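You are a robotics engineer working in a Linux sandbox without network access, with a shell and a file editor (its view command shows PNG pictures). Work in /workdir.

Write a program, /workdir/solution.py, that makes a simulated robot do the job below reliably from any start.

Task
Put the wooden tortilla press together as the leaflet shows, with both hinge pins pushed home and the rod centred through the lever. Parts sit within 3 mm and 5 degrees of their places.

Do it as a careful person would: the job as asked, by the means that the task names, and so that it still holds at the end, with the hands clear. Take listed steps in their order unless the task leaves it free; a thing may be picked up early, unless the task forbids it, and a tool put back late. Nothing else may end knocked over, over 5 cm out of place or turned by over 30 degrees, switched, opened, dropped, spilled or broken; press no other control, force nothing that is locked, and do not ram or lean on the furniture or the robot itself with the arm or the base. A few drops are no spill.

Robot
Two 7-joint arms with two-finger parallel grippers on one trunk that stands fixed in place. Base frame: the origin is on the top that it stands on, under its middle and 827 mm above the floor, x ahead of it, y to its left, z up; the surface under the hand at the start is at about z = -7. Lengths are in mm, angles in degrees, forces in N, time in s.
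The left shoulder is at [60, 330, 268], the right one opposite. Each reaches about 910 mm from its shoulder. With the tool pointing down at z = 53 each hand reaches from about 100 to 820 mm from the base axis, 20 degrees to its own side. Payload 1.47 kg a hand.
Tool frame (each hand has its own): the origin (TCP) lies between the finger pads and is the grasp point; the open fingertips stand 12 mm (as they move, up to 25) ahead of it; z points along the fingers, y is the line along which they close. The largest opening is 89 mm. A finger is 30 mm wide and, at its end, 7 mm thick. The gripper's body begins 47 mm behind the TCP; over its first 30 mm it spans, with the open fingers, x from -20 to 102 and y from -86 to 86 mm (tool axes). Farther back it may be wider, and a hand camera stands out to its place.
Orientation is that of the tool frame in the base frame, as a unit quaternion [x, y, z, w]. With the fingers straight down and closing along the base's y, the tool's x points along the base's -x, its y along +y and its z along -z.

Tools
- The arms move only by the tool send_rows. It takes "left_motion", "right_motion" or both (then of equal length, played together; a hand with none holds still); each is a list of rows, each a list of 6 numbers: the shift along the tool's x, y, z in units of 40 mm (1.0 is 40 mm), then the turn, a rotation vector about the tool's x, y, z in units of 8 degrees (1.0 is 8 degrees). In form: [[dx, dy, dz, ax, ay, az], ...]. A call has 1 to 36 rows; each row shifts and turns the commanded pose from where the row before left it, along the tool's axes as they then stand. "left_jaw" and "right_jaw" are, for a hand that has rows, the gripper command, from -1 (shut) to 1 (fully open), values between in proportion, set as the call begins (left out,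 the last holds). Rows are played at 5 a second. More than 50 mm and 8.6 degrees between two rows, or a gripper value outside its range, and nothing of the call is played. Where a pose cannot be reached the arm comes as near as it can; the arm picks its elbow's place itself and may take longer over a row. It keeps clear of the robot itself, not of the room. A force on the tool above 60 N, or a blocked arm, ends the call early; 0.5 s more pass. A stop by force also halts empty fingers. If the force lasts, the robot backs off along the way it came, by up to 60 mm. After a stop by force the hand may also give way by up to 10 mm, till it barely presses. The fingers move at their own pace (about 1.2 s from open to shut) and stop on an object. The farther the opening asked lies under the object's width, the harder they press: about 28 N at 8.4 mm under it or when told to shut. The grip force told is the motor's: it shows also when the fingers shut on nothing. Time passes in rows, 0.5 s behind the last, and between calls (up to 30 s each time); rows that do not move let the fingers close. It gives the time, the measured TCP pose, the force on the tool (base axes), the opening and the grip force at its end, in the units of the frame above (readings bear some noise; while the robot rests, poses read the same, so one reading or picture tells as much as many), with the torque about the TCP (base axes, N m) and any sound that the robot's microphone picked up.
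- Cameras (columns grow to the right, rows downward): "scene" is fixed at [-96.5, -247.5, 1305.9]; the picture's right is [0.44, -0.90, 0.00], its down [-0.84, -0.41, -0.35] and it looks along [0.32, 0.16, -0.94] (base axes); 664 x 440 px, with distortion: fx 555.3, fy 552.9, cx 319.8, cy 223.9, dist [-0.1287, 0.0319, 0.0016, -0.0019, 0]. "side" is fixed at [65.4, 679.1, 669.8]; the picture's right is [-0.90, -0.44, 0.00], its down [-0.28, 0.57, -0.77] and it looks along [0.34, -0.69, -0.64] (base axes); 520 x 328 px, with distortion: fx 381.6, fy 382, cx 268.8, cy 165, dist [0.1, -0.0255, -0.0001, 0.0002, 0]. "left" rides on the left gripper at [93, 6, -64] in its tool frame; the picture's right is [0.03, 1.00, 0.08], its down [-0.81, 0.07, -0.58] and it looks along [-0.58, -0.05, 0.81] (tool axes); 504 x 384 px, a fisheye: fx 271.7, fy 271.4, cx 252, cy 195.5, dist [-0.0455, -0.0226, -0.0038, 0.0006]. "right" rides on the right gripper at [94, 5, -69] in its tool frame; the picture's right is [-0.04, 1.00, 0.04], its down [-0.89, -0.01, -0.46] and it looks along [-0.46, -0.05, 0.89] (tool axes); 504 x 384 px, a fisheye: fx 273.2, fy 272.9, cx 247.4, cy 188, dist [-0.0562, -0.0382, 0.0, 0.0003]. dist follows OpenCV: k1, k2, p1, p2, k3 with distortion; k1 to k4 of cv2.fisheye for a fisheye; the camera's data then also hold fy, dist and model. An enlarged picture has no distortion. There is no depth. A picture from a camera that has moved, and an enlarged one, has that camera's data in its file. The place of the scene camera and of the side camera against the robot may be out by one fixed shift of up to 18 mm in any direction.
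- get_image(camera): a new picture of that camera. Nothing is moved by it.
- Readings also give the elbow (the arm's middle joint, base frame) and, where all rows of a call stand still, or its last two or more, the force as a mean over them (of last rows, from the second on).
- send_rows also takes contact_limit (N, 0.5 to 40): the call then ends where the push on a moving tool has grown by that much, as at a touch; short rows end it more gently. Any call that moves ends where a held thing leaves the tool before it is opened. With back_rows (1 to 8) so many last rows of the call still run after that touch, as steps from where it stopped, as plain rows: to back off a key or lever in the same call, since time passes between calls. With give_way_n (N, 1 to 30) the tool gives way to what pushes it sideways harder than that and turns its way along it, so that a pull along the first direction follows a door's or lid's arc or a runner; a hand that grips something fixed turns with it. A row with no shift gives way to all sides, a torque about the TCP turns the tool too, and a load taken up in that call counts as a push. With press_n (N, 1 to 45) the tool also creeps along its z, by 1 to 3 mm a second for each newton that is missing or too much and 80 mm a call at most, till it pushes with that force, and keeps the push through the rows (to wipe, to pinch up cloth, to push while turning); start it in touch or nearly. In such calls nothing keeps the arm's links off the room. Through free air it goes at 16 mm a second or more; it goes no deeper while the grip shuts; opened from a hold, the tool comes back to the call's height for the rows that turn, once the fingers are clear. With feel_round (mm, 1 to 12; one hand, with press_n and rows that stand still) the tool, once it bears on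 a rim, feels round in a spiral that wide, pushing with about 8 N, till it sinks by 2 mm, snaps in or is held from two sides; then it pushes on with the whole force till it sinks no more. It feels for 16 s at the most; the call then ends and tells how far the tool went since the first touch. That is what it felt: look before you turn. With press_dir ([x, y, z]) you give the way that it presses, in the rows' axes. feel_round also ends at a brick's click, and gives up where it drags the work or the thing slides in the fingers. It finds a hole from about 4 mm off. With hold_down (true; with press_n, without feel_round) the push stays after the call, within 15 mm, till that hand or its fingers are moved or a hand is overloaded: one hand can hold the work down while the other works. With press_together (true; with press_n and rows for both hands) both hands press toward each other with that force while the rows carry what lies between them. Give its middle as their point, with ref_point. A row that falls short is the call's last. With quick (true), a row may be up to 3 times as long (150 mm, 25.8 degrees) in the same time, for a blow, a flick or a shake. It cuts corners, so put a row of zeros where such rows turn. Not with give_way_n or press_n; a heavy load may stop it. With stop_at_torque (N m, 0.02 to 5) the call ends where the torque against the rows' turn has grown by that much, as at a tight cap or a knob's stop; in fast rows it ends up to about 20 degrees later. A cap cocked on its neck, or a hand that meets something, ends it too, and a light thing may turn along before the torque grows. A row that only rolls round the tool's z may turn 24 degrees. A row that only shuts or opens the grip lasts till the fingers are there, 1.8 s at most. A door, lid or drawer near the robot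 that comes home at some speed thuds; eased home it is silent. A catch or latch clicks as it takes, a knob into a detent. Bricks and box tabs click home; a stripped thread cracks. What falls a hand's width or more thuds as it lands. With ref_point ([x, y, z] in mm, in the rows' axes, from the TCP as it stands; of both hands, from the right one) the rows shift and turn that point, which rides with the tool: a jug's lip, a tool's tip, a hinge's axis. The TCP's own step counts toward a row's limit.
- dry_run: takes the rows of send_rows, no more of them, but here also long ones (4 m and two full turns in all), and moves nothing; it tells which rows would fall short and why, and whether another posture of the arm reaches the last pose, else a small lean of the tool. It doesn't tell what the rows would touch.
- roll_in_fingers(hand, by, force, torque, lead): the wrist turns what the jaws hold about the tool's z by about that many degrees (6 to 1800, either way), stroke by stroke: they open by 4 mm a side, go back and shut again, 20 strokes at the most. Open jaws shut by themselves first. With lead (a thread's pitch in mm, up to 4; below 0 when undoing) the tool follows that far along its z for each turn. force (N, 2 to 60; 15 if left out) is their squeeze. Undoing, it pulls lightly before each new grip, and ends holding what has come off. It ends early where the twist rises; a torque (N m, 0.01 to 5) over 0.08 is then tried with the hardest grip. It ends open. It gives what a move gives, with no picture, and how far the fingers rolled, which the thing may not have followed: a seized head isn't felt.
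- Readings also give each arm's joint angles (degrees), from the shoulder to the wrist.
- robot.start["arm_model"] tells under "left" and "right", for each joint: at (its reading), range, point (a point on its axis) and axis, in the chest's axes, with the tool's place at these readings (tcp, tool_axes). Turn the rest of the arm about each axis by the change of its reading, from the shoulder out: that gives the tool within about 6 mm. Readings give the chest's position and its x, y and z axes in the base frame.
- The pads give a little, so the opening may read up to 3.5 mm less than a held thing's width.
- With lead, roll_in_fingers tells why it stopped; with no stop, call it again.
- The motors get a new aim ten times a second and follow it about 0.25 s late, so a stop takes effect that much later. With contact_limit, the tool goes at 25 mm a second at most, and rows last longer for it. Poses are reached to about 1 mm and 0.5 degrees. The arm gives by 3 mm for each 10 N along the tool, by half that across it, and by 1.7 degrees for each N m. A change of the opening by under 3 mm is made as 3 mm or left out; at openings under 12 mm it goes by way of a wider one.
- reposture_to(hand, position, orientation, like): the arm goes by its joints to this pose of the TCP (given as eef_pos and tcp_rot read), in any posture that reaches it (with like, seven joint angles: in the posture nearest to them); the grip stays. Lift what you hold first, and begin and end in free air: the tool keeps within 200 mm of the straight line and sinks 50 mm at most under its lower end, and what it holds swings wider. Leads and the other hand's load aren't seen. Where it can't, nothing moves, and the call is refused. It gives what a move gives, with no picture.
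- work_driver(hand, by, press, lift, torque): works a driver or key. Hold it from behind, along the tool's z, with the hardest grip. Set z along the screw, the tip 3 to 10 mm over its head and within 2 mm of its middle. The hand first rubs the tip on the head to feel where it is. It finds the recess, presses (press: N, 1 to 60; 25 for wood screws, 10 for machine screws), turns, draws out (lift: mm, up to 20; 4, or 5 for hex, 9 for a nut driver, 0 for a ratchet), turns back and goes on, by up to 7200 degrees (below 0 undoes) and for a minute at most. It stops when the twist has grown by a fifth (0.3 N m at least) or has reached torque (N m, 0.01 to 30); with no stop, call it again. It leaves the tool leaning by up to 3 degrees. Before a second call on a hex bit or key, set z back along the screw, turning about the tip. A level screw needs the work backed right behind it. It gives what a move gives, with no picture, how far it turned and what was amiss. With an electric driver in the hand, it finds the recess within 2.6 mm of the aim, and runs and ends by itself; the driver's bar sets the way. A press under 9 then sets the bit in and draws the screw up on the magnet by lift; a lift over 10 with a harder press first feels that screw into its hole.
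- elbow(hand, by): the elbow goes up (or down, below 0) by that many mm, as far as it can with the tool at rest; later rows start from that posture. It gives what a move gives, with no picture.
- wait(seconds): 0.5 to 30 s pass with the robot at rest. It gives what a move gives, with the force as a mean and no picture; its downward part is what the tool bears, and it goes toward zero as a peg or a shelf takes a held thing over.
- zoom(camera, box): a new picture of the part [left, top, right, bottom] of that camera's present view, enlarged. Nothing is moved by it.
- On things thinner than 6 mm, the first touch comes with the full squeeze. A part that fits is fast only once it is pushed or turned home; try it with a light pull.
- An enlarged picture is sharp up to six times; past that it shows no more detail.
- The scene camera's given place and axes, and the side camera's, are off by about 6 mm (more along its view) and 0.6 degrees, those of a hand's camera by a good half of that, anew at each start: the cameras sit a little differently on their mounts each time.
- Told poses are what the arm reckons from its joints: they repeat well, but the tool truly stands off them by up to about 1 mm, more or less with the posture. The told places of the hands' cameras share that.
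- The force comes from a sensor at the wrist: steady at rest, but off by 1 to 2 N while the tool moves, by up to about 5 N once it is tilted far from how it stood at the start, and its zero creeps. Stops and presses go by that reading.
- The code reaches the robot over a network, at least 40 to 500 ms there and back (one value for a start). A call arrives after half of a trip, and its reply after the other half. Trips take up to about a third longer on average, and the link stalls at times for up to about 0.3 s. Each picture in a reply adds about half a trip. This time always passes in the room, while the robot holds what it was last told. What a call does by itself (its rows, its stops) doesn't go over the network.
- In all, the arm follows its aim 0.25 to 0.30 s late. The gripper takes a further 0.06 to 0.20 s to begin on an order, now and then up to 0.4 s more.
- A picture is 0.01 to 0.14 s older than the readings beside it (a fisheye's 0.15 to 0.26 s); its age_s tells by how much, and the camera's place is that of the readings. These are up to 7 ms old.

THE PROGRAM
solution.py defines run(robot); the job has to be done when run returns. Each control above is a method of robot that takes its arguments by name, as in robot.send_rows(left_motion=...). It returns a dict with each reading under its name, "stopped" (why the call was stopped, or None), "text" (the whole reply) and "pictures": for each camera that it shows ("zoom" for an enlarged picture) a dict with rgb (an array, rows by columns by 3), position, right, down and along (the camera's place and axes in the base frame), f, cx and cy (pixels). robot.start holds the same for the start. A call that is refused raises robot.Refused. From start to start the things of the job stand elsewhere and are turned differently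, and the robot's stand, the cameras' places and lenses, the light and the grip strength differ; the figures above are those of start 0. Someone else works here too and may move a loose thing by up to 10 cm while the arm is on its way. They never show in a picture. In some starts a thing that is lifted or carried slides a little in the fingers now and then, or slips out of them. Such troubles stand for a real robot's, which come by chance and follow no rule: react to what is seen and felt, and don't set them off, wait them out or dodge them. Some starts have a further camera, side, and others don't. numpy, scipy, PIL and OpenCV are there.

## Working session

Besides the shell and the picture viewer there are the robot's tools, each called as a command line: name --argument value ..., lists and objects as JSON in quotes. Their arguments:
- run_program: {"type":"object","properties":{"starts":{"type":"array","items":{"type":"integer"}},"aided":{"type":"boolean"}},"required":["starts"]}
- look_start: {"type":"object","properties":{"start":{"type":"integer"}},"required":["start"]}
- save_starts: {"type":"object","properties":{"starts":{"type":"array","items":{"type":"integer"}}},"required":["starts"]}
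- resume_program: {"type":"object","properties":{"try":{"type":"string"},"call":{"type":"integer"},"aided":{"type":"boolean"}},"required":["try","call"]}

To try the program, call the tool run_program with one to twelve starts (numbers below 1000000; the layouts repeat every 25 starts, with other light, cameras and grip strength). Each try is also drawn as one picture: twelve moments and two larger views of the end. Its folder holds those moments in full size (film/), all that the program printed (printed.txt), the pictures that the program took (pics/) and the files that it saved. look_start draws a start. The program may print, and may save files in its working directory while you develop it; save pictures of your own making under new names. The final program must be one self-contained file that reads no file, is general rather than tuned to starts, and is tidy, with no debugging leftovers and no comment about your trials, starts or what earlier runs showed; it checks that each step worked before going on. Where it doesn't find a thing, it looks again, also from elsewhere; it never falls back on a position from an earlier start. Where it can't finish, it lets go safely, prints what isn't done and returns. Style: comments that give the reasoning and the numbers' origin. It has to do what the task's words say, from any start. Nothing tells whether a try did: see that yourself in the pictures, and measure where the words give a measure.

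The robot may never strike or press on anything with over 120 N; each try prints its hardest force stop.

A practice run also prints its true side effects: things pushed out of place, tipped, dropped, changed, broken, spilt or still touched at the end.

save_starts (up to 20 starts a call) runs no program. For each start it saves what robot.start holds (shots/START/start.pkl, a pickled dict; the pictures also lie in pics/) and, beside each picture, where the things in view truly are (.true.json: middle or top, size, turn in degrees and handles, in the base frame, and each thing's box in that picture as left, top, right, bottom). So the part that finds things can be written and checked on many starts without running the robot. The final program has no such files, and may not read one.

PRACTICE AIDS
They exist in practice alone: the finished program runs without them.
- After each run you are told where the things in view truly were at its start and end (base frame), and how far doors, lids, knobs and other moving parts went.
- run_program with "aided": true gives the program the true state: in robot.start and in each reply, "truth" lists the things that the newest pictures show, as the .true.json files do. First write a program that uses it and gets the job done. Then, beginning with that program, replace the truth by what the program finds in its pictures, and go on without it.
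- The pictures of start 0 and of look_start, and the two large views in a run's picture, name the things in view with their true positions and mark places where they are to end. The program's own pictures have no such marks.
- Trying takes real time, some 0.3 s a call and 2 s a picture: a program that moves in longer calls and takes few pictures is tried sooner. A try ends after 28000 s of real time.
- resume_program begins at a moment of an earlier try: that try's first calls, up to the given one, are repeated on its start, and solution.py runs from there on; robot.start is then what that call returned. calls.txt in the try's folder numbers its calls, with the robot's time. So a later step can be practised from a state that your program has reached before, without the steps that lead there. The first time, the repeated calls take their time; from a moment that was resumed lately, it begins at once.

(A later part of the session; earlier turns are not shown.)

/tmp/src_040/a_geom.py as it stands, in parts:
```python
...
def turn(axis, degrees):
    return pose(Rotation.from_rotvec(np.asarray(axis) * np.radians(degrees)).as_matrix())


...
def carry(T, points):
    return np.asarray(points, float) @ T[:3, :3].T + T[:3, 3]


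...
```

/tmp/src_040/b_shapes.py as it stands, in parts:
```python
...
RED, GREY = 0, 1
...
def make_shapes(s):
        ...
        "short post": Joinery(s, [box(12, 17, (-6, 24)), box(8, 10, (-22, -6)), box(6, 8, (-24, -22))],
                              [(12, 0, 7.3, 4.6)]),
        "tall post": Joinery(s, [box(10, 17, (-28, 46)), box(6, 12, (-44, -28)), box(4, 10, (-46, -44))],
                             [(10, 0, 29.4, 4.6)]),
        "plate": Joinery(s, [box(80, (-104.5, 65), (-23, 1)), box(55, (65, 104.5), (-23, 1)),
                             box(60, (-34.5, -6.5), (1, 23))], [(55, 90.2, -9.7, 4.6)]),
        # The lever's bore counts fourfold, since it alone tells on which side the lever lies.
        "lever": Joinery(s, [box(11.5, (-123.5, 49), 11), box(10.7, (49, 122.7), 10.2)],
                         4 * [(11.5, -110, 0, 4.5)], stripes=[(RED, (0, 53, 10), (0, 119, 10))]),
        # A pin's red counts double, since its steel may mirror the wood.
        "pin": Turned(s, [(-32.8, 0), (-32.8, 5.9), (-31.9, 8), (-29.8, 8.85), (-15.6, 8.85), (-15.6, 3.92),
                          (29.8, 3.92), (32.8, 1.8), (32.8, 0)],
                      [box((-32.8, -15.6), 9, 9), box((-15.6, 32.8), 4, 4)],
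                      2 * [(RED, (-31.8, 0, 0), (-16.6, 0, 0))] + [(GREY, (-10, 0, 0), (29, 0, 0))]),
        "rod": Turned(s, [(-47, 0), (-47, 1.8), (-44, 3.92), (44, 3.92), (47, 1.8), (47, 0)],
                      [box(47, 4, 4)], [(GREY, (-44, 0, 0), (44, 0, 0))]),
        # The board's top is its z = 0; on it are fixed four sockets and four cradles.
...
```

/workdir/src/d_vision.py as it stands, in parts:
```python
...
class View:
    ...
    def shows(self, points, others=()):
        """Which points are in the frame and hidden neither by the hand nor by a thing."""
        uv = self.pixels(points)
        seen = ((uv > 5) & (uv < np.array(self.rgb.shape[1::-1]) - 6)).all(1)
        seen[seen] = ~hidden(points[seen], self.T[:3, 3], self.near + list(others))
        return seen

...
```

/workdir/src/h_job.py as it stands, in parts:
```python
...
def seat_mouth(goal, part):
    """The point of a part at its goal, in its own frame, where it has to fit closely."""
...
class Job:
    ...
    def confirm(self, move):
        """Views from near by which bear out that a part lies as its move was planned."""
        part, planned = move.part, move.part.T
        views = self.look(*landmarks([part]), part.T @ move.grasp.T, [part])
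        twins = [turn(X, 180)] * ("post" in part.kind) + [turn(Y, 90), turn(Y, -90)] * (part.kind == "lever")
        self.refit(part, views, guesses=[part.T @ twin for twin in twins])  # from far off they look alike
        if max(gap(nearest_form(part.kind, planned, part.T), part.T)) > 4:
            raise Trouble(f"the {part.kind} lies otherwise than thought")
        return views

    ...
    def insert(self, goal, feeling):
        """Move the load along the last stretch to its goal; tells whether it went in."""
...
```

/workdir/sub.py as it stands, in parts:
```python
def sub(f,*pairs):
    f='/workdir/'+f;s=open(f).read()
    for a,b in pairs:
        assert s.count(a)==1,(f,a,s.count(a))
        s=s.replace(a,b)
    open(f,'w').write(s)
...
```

View /workdir/v/a.jpg

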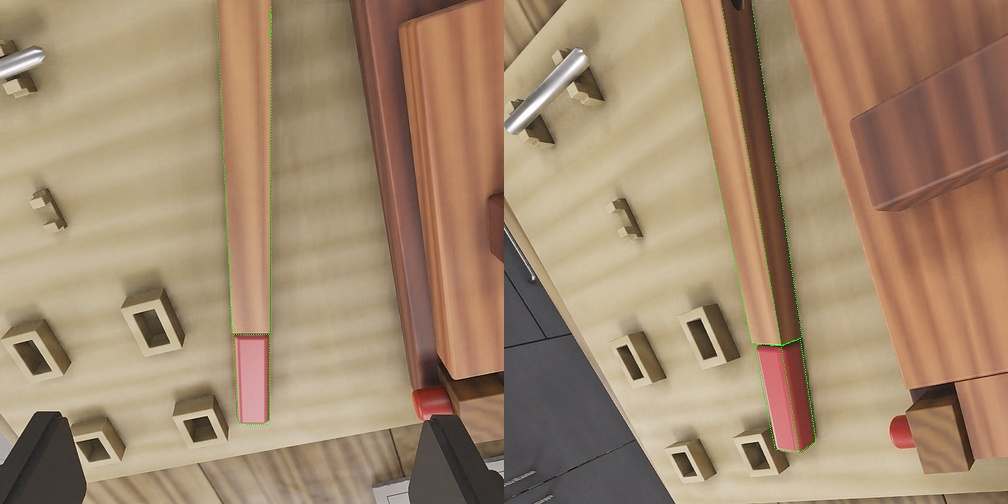

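```bash
cd /workdir && python - <<'EOF'
import sys; sys.path.insert(0,'/workdir')
from sub import *
sub('src/b_shapes.py',('stripes=[(RED, (0, 53, 10), (0, 119, 10))]','stripes=[(RED, (0, 56, 0), (0, 116, 0))]'))
sub('src/h_job.py',('''        twins = [turn(X, 180)] * ("post" in part.kind) + [turn(Y, 90), turn(Y, -90)] * (part.kind == "lever")
''','''        twins = [turn(X, 180)] * ("post" in part.kind)
        if part.kind == "lever" and any(view.shows(carry(part.T, [seat_mouth(None, part)]))[0] for view in views):
            twins = [turn(Y, 90), turn(Y, -90)]  # its bore is in sight
'''))
EOF
time bash det.sh
```

```text
start 0 missing [] ds% -.11 table -6.2 [.91, .92, .77] 55 s
    board .8 base 1.1 plate 1.4 lever 1.4 pin 1.0 pin 1.0 rod 1.1 tall  1.1 tall  .7 short 1.1 short .8
    plate1:1.33/.71 lever1:1.58/.93 pin2:1.63/.96 pin1:1.39/.88 rod1:2.04/.66 rod0:.55/.59 tall 2:1.62/.85 tall 1:1.61/.84 tall 0:.46/.33 short2:1.65/.86 short1:1.52/.81 short0:.55/.37
start 1 missing [] ds% -.13 table -5.7 [.26, .89, .78] 55 s
    board 1.0 base .8 plate 1.2 lever .9 pin .8 pin .8 rod 1.6 tall  .5 tall  1.1 short 1.2 short 1.1
    plate1:1.23/.67 lever1:1.45/.88 pin2:1.78/1.01 pin1:1.65/.97 rod1:2.5/.86 rod0:.84/.69 tall 2:1.7/.88 tall 1:1.67/.87 tall 0:1.14/.7 short2:1.52/.8 short1:1.52/.79 short0:1.11/.66
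start 2 missing [] ds% -.05 table -6.4 [.12, .77, .68] 55 s
    board 1.2 base 1.7 plate 1.6 lever 2.4 pin .4 pin 1.8 rod 1.8 tall  1.3 tall  1.5 short 1.6 short .9
    plate1:1.47/.77 lever1:1.53/.87 pin2:1.32/.82 pin1:1.11/.77 rod1:1.91/.64 rod0:.78/.68 tall 2:1.47/.76 tall 1:1.47/.77 tall 0:.6/.4 short2:1.56/.81 short1:1.34/.72 short0:.9/.58
start 3 missing [] ds% -.09 table -5.5 [.24, .81, .62] 259 s
    board 1.6 base 1.9 plate 2.0 lever 1.9 pin 1.1 pin 1.5 rod 1.7 short 1.4 short 1.8 tall  .9 tall  2.5
    plate1:1.52/.8 lever0:.97/.63 lever1:.97/.63 pin2:1.82/1.03 pin1:1.25/.76 rod1:2.04/.65 rod0:.4/.53 tall 0:1.0/.58 short2:1.16/.62 short1:1.1/.64 short0:.89/.58 tall 0:1.0/.58 tall 2:1.0/.58 tall 1:.72/.38 tall 0:.66/.56
start 4 missing [] ds% .04 table -.8 [.6, .64, .7] 94 s
    board 1.1 base .7 plate 1.5 lever 1.0 pin 1.1 rod 1.8 tall  .8 tall  .9 short 1.4 short 1.3 pin 2.3
    plate1:1.08/.57 lever1:1.19/.75 pin2:1.1/.75 pin0:.27/.33 rod1:2.0/.64 tall 2:1.59/.81 tall 1:1.14/.61 tall 0:.49/.42 short2:1.61/.82 short1:1.48/.77 short0:.88/.6 pin0:.27/.33 pin1:.93/.77
start 5 missing [] ds% .03 table -3.8 [.53, .74, .76] 56 s
    board 1.1 base 1.3 plate 1.0 lever .5 pin .4 pin 1.5 rod 1.7 tall  1.3 tall  .9 short 1.3 short .7
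    plate1:1.27/.69 lever1:1.18/.75 pin2:1.33/.84 pin1:1.24/.84 rod1:2.13/.72 rod0:.59/.6 tall 2:1.57/.83 tall 1:1.48/.79 tall 0:.63/.39 short2:1.69/.86 short1:1.51/.79 short0:.9/.56
start 6 missing [] ds% .01 table -10.1 [.7, .78, .74] 55 s
    board 1.1 base 1.3 plate .6 lever 1.1 pin .9 pin .4 rod 4.0 tall  .7 tall  .9 short 1.7 short 1.2
    plate1:1.34/.7 lever1:1.33/.79 pin2:1.26/.81 pin1:1.12/.79 rod1:2.05/.67 rod0:.3/.47 tall 2:1.59/.84 tall 1:1.57/.83 tall 0:.56/.34 short2:1.6/.83 short1:1.36/.73 short0:.56/.44
start 7 missing [] ds% .17 table -6.9 [.83, .83, .74] 95 s
    board 1.1 base 1.4 plate 1.3 lever 1.0 pin .8 rod 1.2 tall  .3 tall  .7 short 1.2 short 1.1 pin 1.3
    plate1:1.35/.71 lever1:1.55/.89 pin2:1.09/.78 pin0:.97/.71 rod1:2.34/.81 rod0:.51/.52 tall 2:1.58/.83 tall 1:1.43/.77 tall 0:.63/.39 short2:1.52/.8 short1:1.31/.72 short0:.52/.35 pin0:.97/.71 pin1:.97/.71 pin0:.15/.3
start 8 missing [] ds% -.03 table -.9 [.27, .67, .64] 57 s
    board 1.5 base 1.4 plate 2.3 lever 1.6 pin 1.7 pin 1.5 rod 1.2 tall  .6 tall  2.2 short .9 short 1.1
    plate1:1.32/.69 lever1:1.39/.83 pin2:1.3/.82 pin1:1.28/.84 rod1:1.6/.52 tall 2:1.32/.7 tall 1:1.24/.69 tall 0:.84/.54 short2:1.62/.83 short1:1.43/.75 short0:.92/.55
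start 9 missing [] ds% -.04 table -10.0 [.55, .87, .8] 97 s
    board .4 base 1.0 plate 1.2 lever .5 pin .5 pin 1.3 rod 1.5 tall  1.0 tall  .9 short .8 short 1.2
    plate1:1.4/.73 lever1:1.54/.88 pin2:1.41/.89 pin1:1.15/.79 rod1:1.87/.64 tall 2:1.78/.91 tall 1:1.36/.75 tall 0:.86/.59 short0:.99/.6 short0:.99/.6 short2:.99/.6 short1:.98/.59 short0:.66/.57
start 10 missing [] ds% -.11 table -1.8 [.51, .65, .79] 57 s
    board 1.0 base .6 plate .5 lever 1.1 pin 1.5 pin .8 rod 2.7 tall  .9 tall  1.0 short 1.2 short 2.0
    plate1:1.44/.75 lever1:1.37/.82 pin2:1.42/.9 pin1:1.35/.84 rod1:1.88/.61 rod0:.86/.7 tall 2:1.6/.85 tall 1:1.56/.82 tall 0:.54/.34 short2:1.47/.77 short1:1.28/.72 short0:.56/.34
start 11 missing [] ds% -.12 table -8.8 [.6, .78, .74] 215 s
    board 1.3 base 1.6 plate 1.5 lever .5 pin 3.0 pin 3.0 rod 2.7 tall  1.5 tall  2.0 short 1.3 short 1.7
    plate1:1.15/.63 lever0:.79/.57 lever1:.79/.57 pin2:1.93/1.07 pin1:1.15/.79 rod1:2.04/.73 rod0:.45/.53 tall 2:1.63/.84 tall 1:1.49/.79 tall 0:1.01/.65 short2:1.48/.78 short0:1.0/.62 short0:1.0/.62 short1:1.07/.71 short0:.89/.58
real	9m37.186s
user	18m46.382s
sys	0m7.844s
```

```bash
cd /workdir && awk 'length>120 && !/# dev$/' src/*.py | head; wc -l src/*.py; cat build.py; grep -n "class V" -A14 dev/t_dry.py; ls runs | tail -15
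```

```text
    88 src/a_geom.py
   334 src/b_shapes.py
    87 src/c_arm.py
   253 src/d_vision.py
   277 src/e_detect.py
   246 src/f_hand.py
   670 src/g_plan.py
   607 src/h_job.py
  2562 total
import sys,glob,re
src=''.join(open(f).read() for f in sorted(glob.glob('/workdir/src/[a-y]_*.py')))
if 'final' in sys.argv:
    src=''.join(l for l in src.splitlines(True) if not l.rstrip().endswith('# dev'))
else:
    src="import os\nos.environ['OMP_NUM_THREADS']='1';os.environ['OPENBLAS_NUM_THREADS']='1'\n"+src+open('/workdir/dev/hooks.py').read()
    for a in sys.argv[1:]: src+=open(f'/workdir/dev/{a}.py').read()
open('/workdir/solution.py','w').write(src);compile(src,'solution.py','exec');print(len(src.splitlines()),'lines')
8:class V:
9-    def __init__(s,T): s.T=T
10-class Ev:
11-    def __init__(s,*a): pass
12-    def score(s,*a): return 1,1
13-Evidence=Ev; lengthwise=lambda shape,T,*a:T
14-def _swing(h,q): h.q=np.array(q); h.T=h.aim=h.arm.tool_at(q); h.swings=getattr(h,'swings',0)+1
15-def _glide(h,goal,speed=0,width=None,**o):
16-    if o.get('contact_limit')==4 and speed==6: goal=raised(goal,4)
17-    for T in [h.T@nudge(offset(h.T,goal)*k/3) for k in (1,2,3)]: (h.q,),_=h.arm.toward(h.q[None],T,10)
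18-    h.T=h.aim=goal; h.stopped=None
19-    if width is not None: h.width=width
20-def _jaws(h,w): h.width=getattr(h,'expect',0) if w==0 else w; h.expect=0 if w==0 else getattr(h,'expect',0)
21-Hand.swing=_swing;Hand.glide=_glide;Hand.jaws=_jaws;Hand.rest=lambda h:0;Hand.reaches=lambda h,p:True
22-Hand.views=lambda h,p,r:[V(h.T@h.mount)]
039_start127
039_start129
039_start136
039_start147
041_start145
041_start147
041_start152
041_start153
041_start154
041_start156
041_start158
041_start161
041_start162
041_start163
041_start197
```

```bash
cd /workdir && sed -i 's/^    def __init__(s,T): s.T=T$/    def __init__(s,T): s.T=T\n    def shows(s,*a,**k): return True/' dev/t_dry.py && python build.py && (time timeout 500 python dev/t_dry.py 0 13 2>&1 | tail -30)
```

```text
2641 lines
start 0
Traceback (most recent call last):
  File "/workdir/dev/t_dry.py", line 62, in <module>
    print('start',st,flush=True);dry(setup(st))
                                 ~~~^^^^^^^^^^^
  File "/workdir/dev/t_dry.py", line 56, in dry
    try: j.work()
         ~~~~~~^^
  File "/workdir/src/h_job.py", line 564, in work
    self.make(self.plan(seats, whim))
    ~~~~~~~~~^^^^^^^^^^^^^^^^^^^^^^^^
  File "/workdir/src/h_job.py", line 516, in make
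    self.transfer(move)
    ~~~~~~~~~~~~~^^^^^^
  File "/workdir/src/h_job.py", line 410, in transfer
    self.take(move)
    ~~~~~~~~~^^^^^^
  File "/workdir/dev/t_dry.py", line 46, in _take2
    def _take2(j,m): m.hand.expect=m.grasp.width; _take(j,m)
                                                  ~~~~~^^^^^
  File "/workdir/src/h_job.py", line 298, in take
    views = self.confirm(move)
  File "/workdir/src/h_job.py", line 289, in confirm
    if part.kind == "lever" and any(view.shows(carry(part.T, [seat_mouth(None, part)]))[0] for view in views):
                                ~~~^^^^^^^^^^^^^^^^^^^^^^^^^^^^^^^^^^^^^^^^^^^^^^^^^^^^^^^^^^^^^^^^^^^^^^^^^^
  File "/workdir/src/h_job.py", line 289, in <genexpr>
    if part.kind == "lever" and any(view.shows(carry(part.T, [seat_mouth(None, part)]))[0] for view in views):
                                    ~~~~~~~~~~~~~~~~~~~~~~~~~~~~~~~~~~~~~~~~~~~~~~~~~~~^^^
TypeError: 'bool' object is not subscriptable
real	1m5.580s
user	1m5.283s
sys	0m0.127s
```

```bash
cd /workdir && cat src/a_geom.py src/b_shapes.py src/c_arm.py
```

```text
import contextlib
import functools
import itertools
from collections import Counter, namedtuple

import cv2
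import numpy as np
from numpy.linalg import inv
from scipy.ndimage import gaussian_filter1d, maximum_filter1d
from scipy.optimize import least_squares
from scipy.spatial.distance import cdist
from scipy.spatial.transform import Rotation

HANDS = ("left", "right")
X, Y, Z = np.eye(3)


# ---------------------------------------------------------------------------
# Poses: 4x4 matrices, lengths in mm, angles in degrees
# ---------------------------------------------------------------------------

def pose(axes=None, at=(0, 0, 0)):
    T = np.eye(4)
    if axes is not None:
        T[:3, :3] = axes
    T[:3, 3] = at
    return T


def shift(x=0.0, y=0.0, z=0.0):
    return pose(at=(x, y, z))


def turn(axis, degrees):
    return pose(Rotation.from_rotvec(np.asarray(axis) * np.radians(degrees)).as_matrix())


def nudge(step):
    """The pose of a shift (3 numbers) with a rotation vector in degrees (3 more)."""
    return pose(Rotation.from_rotvec(np.radians(step[3:6])).as_matrix(), step[:3])


def carry(T, points):
    return np.asarray(points, float) @ T[:3, :3].T + T[:3, 3]


def unit(v):
    return v / np.maximum(np.linalg.norm(v, axis=-1, keepdims=True), 1e-9)


def offset(A, B):
    """The nudge that takes pose A to pose B, in A's axes."""
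    D = inv(A) @ B
    return np.r_[D[:3, 3], np.degrees(Rotation.from_matrix(D[:3, :3]).as_rotvec())]


def gap(A, B):
    """Distance and angle between two poses."""
    d = offset(A, B)
    return np.linalg.norm(d[:3]), np.linalg.norm(d[3:])


def raised(T, by):
    return shift(z=by) @ T


def backed(T, by):
    """A tool pose drawn back as steeply upward as the plane of its pads allows."""
    _, y, z = T[:3, :3].T
    return pose(at=by * unit(Z - y[2] * y - y[2] ** 2 * z)) @ T


def angle(a, b):
    return np.degrees(np.arccos(np.clip(unit(a) @ unit(b), -1, 1)))


def ball(points, margin=0.0):
    """Middle and radius of a ball round some points."""
    middle = (points.min(0) + points.max(0)) / 2
    return middle, np.linalg.norm(points - middle, axis=1).max() + margin


def lean(T):
    """How far a tool pose points away from straight down."""
    return angle(T[:3, 2], -Z)


DOWN = turn(Y, 180)  # the tool's axes with the fingers straight down


# ---------------------------------------------------------------------------
# Shapes
# ---------------------------------------------------------------------------

def box(x, y, z):
    """Low and high corner; each extent is (low, high), or one number for +- that much."""
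    return np.array([(-e, e) if np.isscalar(e) else sorted(e) for e in (x, y, z)], float).T


def dots(start, end, spacing=1.2):
    """Points along a line, short of its ends, with the line's direction."""
    start, end = np.array(start, float), np.array(end, float)
    count = max(2, int(np.linalg.norm(end - start) / spacing) - 1)
    points = np.linspace(start, end, count + 2)[1:-1]
    return np.c_[points, np.tile(unit(end - start), (count, 1))]


def dabs(scale, stripes):
    """Rows of point and paint along stripes of (paint, start, end)."""
    return np.array([(*p, paint) for paint, *ends in stripes for p in np.linspace(*ends, 12) * scale]).reshape(-1, 4)


def box_distance(points, boxes):
    """Signed distance of each point to the nearest of some boxes."""
    out = np.abs(points[..., None, :] - boxes.mean(1)) - (boxes[:, 1] - boxes[:, 0]) / 2
    return (np.linalg.norm(np.maximum(out, 0), axis=-1) + np.minimum(out.max(-1), 0)).min(-1)


def behind(points, eye, boxes):
    """Which points some boxes hide from the eye."""
    way = eye - points
    way = np.where(np.abs(way) < 1e-9, 1e-9, way)
    t = (boxes[None] - points[:, None, None]) / way[:, None, None]
    enter, leave = t.min(2).max(2), t.max(2).min(2)
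    return ((enter < leave) & (leave > 0) & (enter < 1)).any(1)


def placed(T, boxes):
    """Boxes at a pose as solids: for each its middle and its three half edges."""
    half = (boxes[:, 1] - boxes[:, 0]) / 2
    return np.concatenate([carry(T, boxes.mean(1))[:, None], half[:, :, None] * T[:3, :3].T], 1)


def extent(solids, way=Z):
    """The least and the most that solids reach along a direction."""
    along = solids @ way
    half = np.abs(along[:, 1:]).sum(1)
    return (along[:, 0] - half).min(), (along[:, 0] + half).max()


def clearance(A, B, enough=30.0):
    """The gap between two sets of solids by the separating-axis test, below 0 in overlap."""
    apart = np.abs(A[:, None, 0] - B[:, 0]) - np.abs(A[:, None, 1:]).sum(2) - np.abs(B[:, 1:]).sum(1)
    i, j = np.nonzero(apart.max(2) < enough)
    if not len(i):
        return enough
    edges = np.concatenate([A[i, 1:], B[j, 1:]], 1)
    crossed = np.cross(edges[:, :3, None], edges[:, None, 3:]).reshape(-1, 9, 3)
    axes = unit(np.concatenate([edges, crossed], 1) + 1e-6)
    gaps = np.abs(axes @ (A[i, 0] - B[j, 0])[..., None])[..., 0] - np.abs(axes @ edges.transpose(0, 2, 1)).sum(2)
    return min(enough, gaps.max(1).min())


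def from_balls(solids, balls):
    """The gap between some solids and some balls (middle and radius)."""
    out = np.abs(unit(solids[:, 1:]) @ (balls[:, :3] - solids[:, :1]).swapaxes(1, 2)) \
        - np.linalg.norm(solids[:, 1:], axis=2, keepdims=True)
    return (np.linalg.norm(np.maximum(out, 0), axis=1) - balls[:, 3]).min()


class Joinery:
    """A shape made of boxes. `bores` run along x: (half length, y, z, radius). `mortises`
    are flat boxes that mark rectangular openings in a top face."""

    ROUNDING = 1.0  # radius of the wood's edges

    def __init__(self, scale, boxes, bores=(), mortises=(), stripes=()):
        self.boxes, self.paint = np.array(boxes) * scale, dabs(scale, stripes)
        creases = np.vstack([self._creases(b) for b in self.boxes])
        found = [creases[:, :6]]
        for low, high in np.array(mortises).reshape(-1, 2, 3) * scale:
            corners = [low, (high[0], *low[1:]), high, (low[0], *high[1:])]
            found += [dots(corners[i - 1], corners[i], 0.6) for i in range(4)]
        phi = np.radians(np.arange(0, 360, 10))
        for half, y, z, radius in np.array(bores).reshape(-1, 4) * scale:
            for x in (-half, half):
                found.append(np.c_[0 * phi + x, y + radius * np.cos(phi), z + radius * np.sin(phi),
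                                   0 * phi, -np.sin(phi), np.cos(phi)])
        self.lines = np.vstack(found)
        self.bulges = np.pad(creases[:, 6:], ((0, len(self.lines) - len(creases)), (0, 0)))
        self.cores = self.boxes + (0.29 * self.ROUNDING + 0.02) * np.array([[1], [-1]])

    def _creases(self, corners):
        """A box's edges, less the stretches where it merges with another: round a real
        crease one or three of the four quadrants are wood. The crown of a rounded edge lies
        0.29 radii inside both faces; the last columns lead from its centre to that crown."""
        found = []
        for axis, first, second in itertools.product(range(3), (0, 1), (0, 1)):
            u, v = (axis + 1) % 3, (axis + 2) % 3
            ends, outward = corners.copy(), np.zeros(3)
            ends[:, u], ends[:, v] = corners[first, u], corners[second, v]
            outward[[u, v]] = 2 * first - 1, 2 * second - 1
            line = dots(*ends)
            filled = sum(box_distance(line[:, :3] + a * np.eye(3)[u] + b * np.eye(3)[v], self.boxes) < 0
                         for a in (-0.1, 0.1) for b in (-0.1, 0.1))
            outward = np.outer(filled == 1, self.ROUNDING * outward)
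            found.append(np.c_[line[:, :3] - 0.29 * outward, line[:, 3:], 0.71 * outward][filled % 2 == 1])
        return np.vstack(found)

    def outline(self, eye):
        """Rows of point and direction for the edges seen from the eye. Against the
        background a rounded edge shows where the sight line grazes it."""
        seen = ~behind(self.lines[:, :3], eye, self.cores)
        lines, bulges = self.lines[seen], self.bulges[seen]
        normals = unit(np.cross(eye - lines[:, :3], lines[:, 3:]))
        out = (normals * bulges).sum(1, keepdims=True)
        lines[:, :3] += (np.abs(out) > 0.6 * self.ROUNDING) * (np.sign(out) * self.ROUNDING * normals - bulges)
        return lines


class Turned:
    """A shape turned about x, from its profile of (x, radius)."""

    def __init__(self, scale, profile, boxes, stripes):
        self.profile = np.array(profile, float) * scale
        self.boxes, self.paint = np.array(boxes) * scale, dabs(scale, stripes)

    def outline(self, eye):
        """The silhouette: where each cone of the profile turns away from the eye, and the
        arcs of the rims that join those lines."""
        away, bearing = np.hypot(eye[1], eye[2]), np.arctan2(eye[2], eye[1])
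        steps = np.diff(self.profile, axis=0)
        x, radius = self.profile[:-1].T
        facing = (radius + steps[:, 1] / np.maximum(steps[:, 0], 1e-6) * (eye[0] - x)) / away
        limb = np.arccos(np.clip(facing, -1, 1))
        found = [np.empty((0, 6))]
        for i, side in itertools.product(range(len(steps)), (-1, 1)):
            phi = bearing + side * limb[i]
            if abs(facing[i]) < 1:
                found.append(dots(*[(a, r * np.cos(phi), r * np.sin(phi))
                                    for a, r in self.profile[i:i + 2]], 0.7))
            if i:
                count = int(abs(limb[i] - limb[i - 1]) * radius[i] / 0.5)
                arc = bearing + side * np.linspace(limb[i - 1], limb[i], count + 2)[1:-1]
                found.append(np.c_[0 * arc + x[i], radius[i] * np.cos(arc), radius[i] * np.sin(arc),
                                   0 * arc, -np.sin(arc), np.cos(arc)])
        lines = np.vstack(found)
        ray = lines[:, None, :3] + unit(eye - lines[:, :3])[:, None] * np.arange(1, 60, 2.0)[:, None]
        skin = np.interp(ray[..., 0], *self.profile.T, left=0, right=0)
        return lines[(np.hypot(ray[..., 1], ray[..., 2]) > skin - 0.2).all(1)]


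class ByItsEnds:
    """A turned shape whose ends count threefold: where distance has to be told from one view, its
    shiny sides mislead."""

    def __init__(self, shape):
        self.shape, self.paint = shape, shape.paint

    def outline(self, eye):
        lines = self.shape.outline(eye)
        return np.repeat(lines, np.where(np.abs(lines[:, 3]) > 0.99, 1, 3), 0)


class Blocks:
    """A shape that is only ever in the way."""

    def __init__(self, boxes):
        self.boxes = np.array(boxes)


class Lines:
    """Edges that are always in sight."""

    paint = dabs(1, ())

    def __init__(self, segments):
        self.lines = np.vstack([dots(a, b, 0.5) for a, b in segments])

    def outline(self, eye):
        return self.lines


class Thing:
    """A shape at a pose."""

    def __init__(self, kind, shape, T):
        self.kind, self.shape, self.T = kind, shape, T

    def at(self, T):
        return Thing(self.kind, self.shape, T)

    def solids(self):
        return placed(self.T, self.shape.boxes)

    def hides(self, points, eye):
        back = inv(self.T)
        return behind(carry(back, points), carry(back, eye), self.shape.boxes + [[0.3], [-0.3]])


class Group:
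    """Several things as one shape, in the frame of the first."""

    paint = dabs(1, ())

    def __init__(self, things):
        self.things = [t.at(inv(things[0].T) @ t.T) for t in things]

    def outline(self, eye):
        found = []
        for thing in self.things:
            lines = thing.shape.outline(carry(inv(thing.T), eye))
            lines = np.c_[carry(thing.T, lines[:, :3]), lines[:, 3:] @ thing.T[:3, :3].T]
            found.append(lines[~hidden(lines[:, :3], eye, [t for t in self.things if t is not thing])])
        return np.vstack(found)


def hidden(points, eye, things):
    """Which points some things hide. The sight lines begin 2 mm toward the eye, or a
    thing's own support would hide its foot."""
    lifted = points + 2 * unit(eye - points)
    found = np.zeros(len(points), bool)
    for thing in things:
        found |= thing.hides(lifted, eye)
    return found


RED, GREY = 0, 1
ROUND, FLAT = ("pin", "rod"), ("plate", "lever")
CRADLES = np.array([280, -130, 14])  # the middle of the rod in its cradles, on the board


@functools.cache
def make_shapes(s):
    """The press's parts, measured in enlarged pictures. A kit's sizes all go with one
    factor s (1 for a 270 mm base). In the finished press all parts have the base's axes:
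    x across, y toward the hinge, z up. Each origin is the middle of the part's extent."""
    return {
        "base": Joinery(s, [box(90, 135, 15)], mortises=[
            box((side * a, side * b), y, (15, 15)) for side in (-1, 1)
            for a, b, y in ((59.6, 76.4, (100.1, 120.9)), (16.3, 29.2, (-124.5, -99.4)))]),
        "short post": Joinery(s, [box(12, 17, (-6, 24)), box(8, 10, (-22, -6)), box(6, 8, (-24, -22))],
                              [(12, 0, 7.3, 4.6)]),
        "tall post": Joinery(s, [box(10, 17, (-28, 46)), box(6, 12, (-44, -28)), box(4, 10, (-46, -44))],
                             [(10, 0, 29.4, 4.6)]),
        "plate": Joinery(s, [box(80, (-104.5, 65), (-23, 1)), box(55, (65, 104.5), (-23, 1)),
                             box(60, (-34.5, -6.5), (1, 23))], [(55, 90.2, -9.7, 4.6)]),
        # The lever's bore counts fourfold, since it alone tells on which side the lever lies.
        "lever": Joinery(s, [box(11.5, (-123.5, 49), 11), box(10.7, (49, 122.7), 10.2)],
                         4 * [(11.5, -110, 0, 4.5)], stripes=[(RED, (0, 56, 0), (0, 116, 0))]),
        # A pin's red counts double, since its steel may mirror the wood.
        "pin": Turned(s, [(-32.8, 0), (-32.8, 5.9), (-31.9, 8), (-29.8, 8.85), (-15.6, 8.85), (-15.6, 3.92),
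                          (29.8, 3.92), (32.8, 1.8), (32.8, 0)],
                      [box((-32.8, -15.6), 9, 9), box((-15.6, 32.8), 4, 4)],
                      2 * [(RED, (-31.8, 0, 0), (-16.6, 0, 0))] + [(GREY, (-10, 0, 0), (29, 0, 0))]),
        "rod": Turned(s, [(-47, 0), (-47, 1.8), (-44, 3.92), (44, 3.92), (47, 1.8), (47, 0)],
                      [box(47, 4, 4)], [(GREY, (-44, 0, 0), (44, 0, 0))]),
        # The board's top is its z = 0; on it are fixed four sockets and four cradles.
        "board": Joinery(s, [box(390, 165, (-10, 0))] + [
            box(wide, deep, (0, high)) + (x, y, 0) for xs, y, wide, deep, high in (
                ((240, 325), 115, 15.5, 17.5, 15), ((240, 325), 25, 13.5, 19.5, 15),
                ((250, 310), -130, 4, 11, 15), ((270,), -60, 4, 11, 10), ((-240,), 135, 4, 11, 10))
            for x in xs]),
        # An A3 sheet: x along its foot, y up its face.
        "leaflet": Joinery(1, [box(210, (0, 297), (-2, 0))], stripes=[
            (GREY, (side * 205, 5, 0), end) for side in (-1, 1) for end in ((0, 5, 0), (side * 205, 80, 0))]),
        "leaflet's stand": Blocks([box(210, (0, 297), (-130, 0))]),
    }


def upright(kind, T):
    """A pose, rolled about the part's axis as far as that makes no difference, so that its z points upward."""
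    if kind == "lever":
        return max(T, T @ turn(Y, 180), key=lambda rolled: rolled[2, 2] - rolled[2, 0])
    return T @ turn(X, np.degrees(np.arctan2(-T[2, 1], T[2, 2]))) if kind in ROUND else T


def resting_poses(kind, shape, every=False):
    """How a part can lie on the plane z = 0, up to a turn about z. Poses that only differ
    by the part's symmetry are left out unless `every` is set."""
    if kind == "pin":  # on its head's rim and its tip
        return [shift(z=0.8 * shape.profile[:, 1].max()) @ turn(Y, 6.2)]
    turns = [pose()] + [turn(Y, 90)] * (kind == "lever")
    if "post" in kind:
        turns += [turn(X, 180)] + [turn(axis, by) for axis in (X, Y) for by in (90, -90)[:1 + every]]
    return [raised(T, -extent(placed(T, shape.boxes))[0]) for T in turns]


def leaning_poses(kind, shape):
    """How a part that has fallen against something can stand on the plane z = 0: tilted from
    its resting poses, in steps that lift one end by 20 mm."""
    for rest in resting_poses(kind, shape):
        tilts = []
        for axis, way in ((X, Y), (Y, X)):
            step = min(25, np.degrees(20 / np.ptp(extent(placed(rest, shape.boxes), way))))
            most = 5 * (way is X) if kind in ROUND else min(3, int(45 / step))
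            tilts.append([turn(axis, k * step) for k in range(-most, most + 1)])
        for roll, pitch in itertools.product(*tilts):
            yield raised(pitch @ roll @ rest, -extent(placed(pitch @ roll @ rest, shape.boxes))[0])


def fingertip(width):
    """How far the fingertips stand ahead of the TCP: they swing on 52 mm links that are
    upright at an opening of 20 mm."""
    return 25.3 - 52 + np.sqrt(52 ** 2 - (width / 2 - 10) ** 2)


def finger_boxes(width):
    """Pads, their backing, and the links up to the gripper's body, in the tool frame."""
    w, tip = width / 2, fingertip(width)
    return np.array([b for side in (-1, 1) for b in (
        box(15.3, (side * w, side * (w + 7.5)), (tip - 39, tip)),
        box(8, (side * w, side * (w + 15)), (tip - 45, tip - 9)),
        box(14, (side * w, side * (w + 17)), (tip - 75, tip - 39)),
        box(8, (side * w, side * (w + 28)), (tip - 80, tip - 46)),
        box(8, (side * w, side * min(w + 51, 87)), (tip - 90, tip - 56)))])


def gripper_in_sight(T, width):
    """What a hand's camera can see of its own gripper."""
    return Thing("gripper", Blocks([*(finger_boxes(width) + [[-0.7], [0.7]]), box((-20, 32), 51, (-90, -46))]), T)


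def open_finger_outline(width):
    """The open fingers' silhouette as a hand camera sees it (tool frame), fitted once
    together with views of the base from many sides."""
    def at(x, y, z, side):
        return x, side * (width / 2 + y), z
    return Lines([(at(*a, side), at(*b, side)) for side in (-1, 1) for a, b in (
        ((15, 7.77, 8.5), (15, 7.77, 1.5)), ((6.88, 14.82, -1.5), (6.88, 14.82, -17.5)),
        ((10, 0.86, 12.18), (-10, 0.86, 12.18)), ((-16.36, 0.86, 7.5), (-16.36, 0.86, -12.5)),
        ((14.18, 2.4, 11.66), (14.18, 7.2, 11.66)))])


# ---------------------------------------------------------------------------
# Arm kinematics
# ---------------------------------------------------------------------------

class Arm:
    """Kinematics from robot.start["arm_model"]. Left to itself the elbow wanders low and
    into joint limits, so each posture is chosen here and handed to reposture_to."""

    SWIVELS = np.arange(-75.0, 76.0, 15.0)  # tried values of joint 3, the spare freedom

    def __init__(self, model, chest):
        self.at = np.array(model["at"])
        self.low, self.high = np.array(model["range"]).T
        self.points = carry(chest, model["point"])
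        self.axes = unit(np.array(model["axis"])) @ chest[:3, :3].T
        self.tool = chest @ pose(np.array(model["tool_axes"]).T, model["tcp"])
        self.cross = np.array([np.cross(np.eye(3), a) for a in self.axes])

    def forward(self, q):
        """Tool poses, joint places and joint axes for a batch of postures."""
        phi = np.radians(np.atleast_2d(q) - self.at)[:, :, None, None]
        spins = np.eye(3) + np.sin(phi) * self.cross + (1 - np.cos(phi)) * (self.cross @ self.cross)
        R, t = np.tile(np.eye(3), (len(phi), 1, 1)), np.zeros((len(phi), 3))
        points, axes = [], []
        for j in range(7):
            points.append(R @ self.points[j] + t)
            axes.append(R @ self.axes[j])
            R = R @ spins[:, j]
            t = points[j] - R @ self.points[j]
        T = np.tile(np.eye(4), (len(phi), 1, 1))
        T[:, :3, :3], T[:, :3, 3] = R, t
        return T @ self.tool, np.stack(points, 1), np.stack(axes, 1)

    def tool_at(self, q):
        return self.forward(q)[0][0]

    def toward(self, q, goal, rounds):
        """Newton steps from a batch of postures to a tool pose, with joint 3 held."""
        free = [0, 1, 3, 4, 5, 6]
        q = q.copy()
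        for _ in range(rounds):
            T, points, axes = self.forward(q)
            twist = Rotation.from_matrix(goal[:3, :3] @ T[:, :3, :3].transpose(0, 2, 1)).as_rotvec()
            error = np.c_[(goal[:3, 3] - T[:, :3, 3]) / 300, twist]  # 300 mm weigh as a radian
            if np.abs(error).max() < 1e-4:
                break
            J = np.concatenate([np.cross(axes, T[:, None, :3, 3] - points) / 300, axes], 2)[:, free]
            step = np.linalg.solve(J @ J.transpose(0, 2, 1) + 1e-3 * np.eye(6), J @ error[..., None])[..., 0]
            q[:, free] += np.degrees(step / np.maximum(1, np.abs(step).max(1, keepdims=True) / 0.5))
        return q, np.abs(error).max(1) < 3e-3

    def allows(self, q):
        """Whether postures keep off the joints' ends. Joint 4 under 30 degrees is an almost
        stretched arm, where rows go astray; from 166 on the arm is folded onto itself."""
        return (np.minimum(q - self.low, self.high - q).min(-1) > 7) & (q[..., 3] > 30) & (q[..., 3] < 160)

    def solve(self, path, near=None):
        """The series of postures that pass the poses of `path` in turn, each with its cost,
        the best first. `near` favours little joint travel."""
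        reach = path[0][:2, 3] - self.points[0, :2]
        bearing = np.degrees(np.arctan2(reach[1], reach[0])) * self.axes[0, 2]
        q = np.array([[bearing - 0.8 * s, -15, s, 110, 0, 70, roll]
                      for s in self.SWIVELS for roll in (-90, 90)])
        cost = np.zeros(len(q))
        postures = []
        for goal in path:
            q, reached = self.toward(q, goal, 8 if postures else 25)
            q = q if postures else (q + 180) % 360 - 180
            postures.append(q)
            margin = np.minimum(q - self.low, self.high - q)
            joints = self.forward(q)[1]
            elbow = joints[:, 3] - self.points[0]
            inward = np.maximum(0, -elbow[:, 1] * np.sign(self.points[0, 1]) - 120)
            here = (np.maximum(0, 1 - margin / 45) ** 2).sum(1) * 3 + (q[:, 2] / 70) ** 2 \
                + (inward / 150) ** 2 + np.maximum(0, (55 - q[:, 3]) / 20) ** 2
            # The elbow stays above the shoulder, and the wrist in front of the robot's mast.
            good = reached & self.allows(q) & (joints[:, 3, 2] > 270) & (joints[:, 5, 0] > 30)
            cost = np.maximum(cost, np.where(good, here, np.inf))
            alive = np.isfinite(cost)
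            if not alive.any():
                return []
            q, cost, postures = q[alive], cost[alive], [p[alive] for p in postures]
        if near is not None:
            cost = cost + np.abs(postures[0] - near).max(1) / 200
        return [(np.array(postures)[:, i], cost[i]) for i in cost.argsort()]
```

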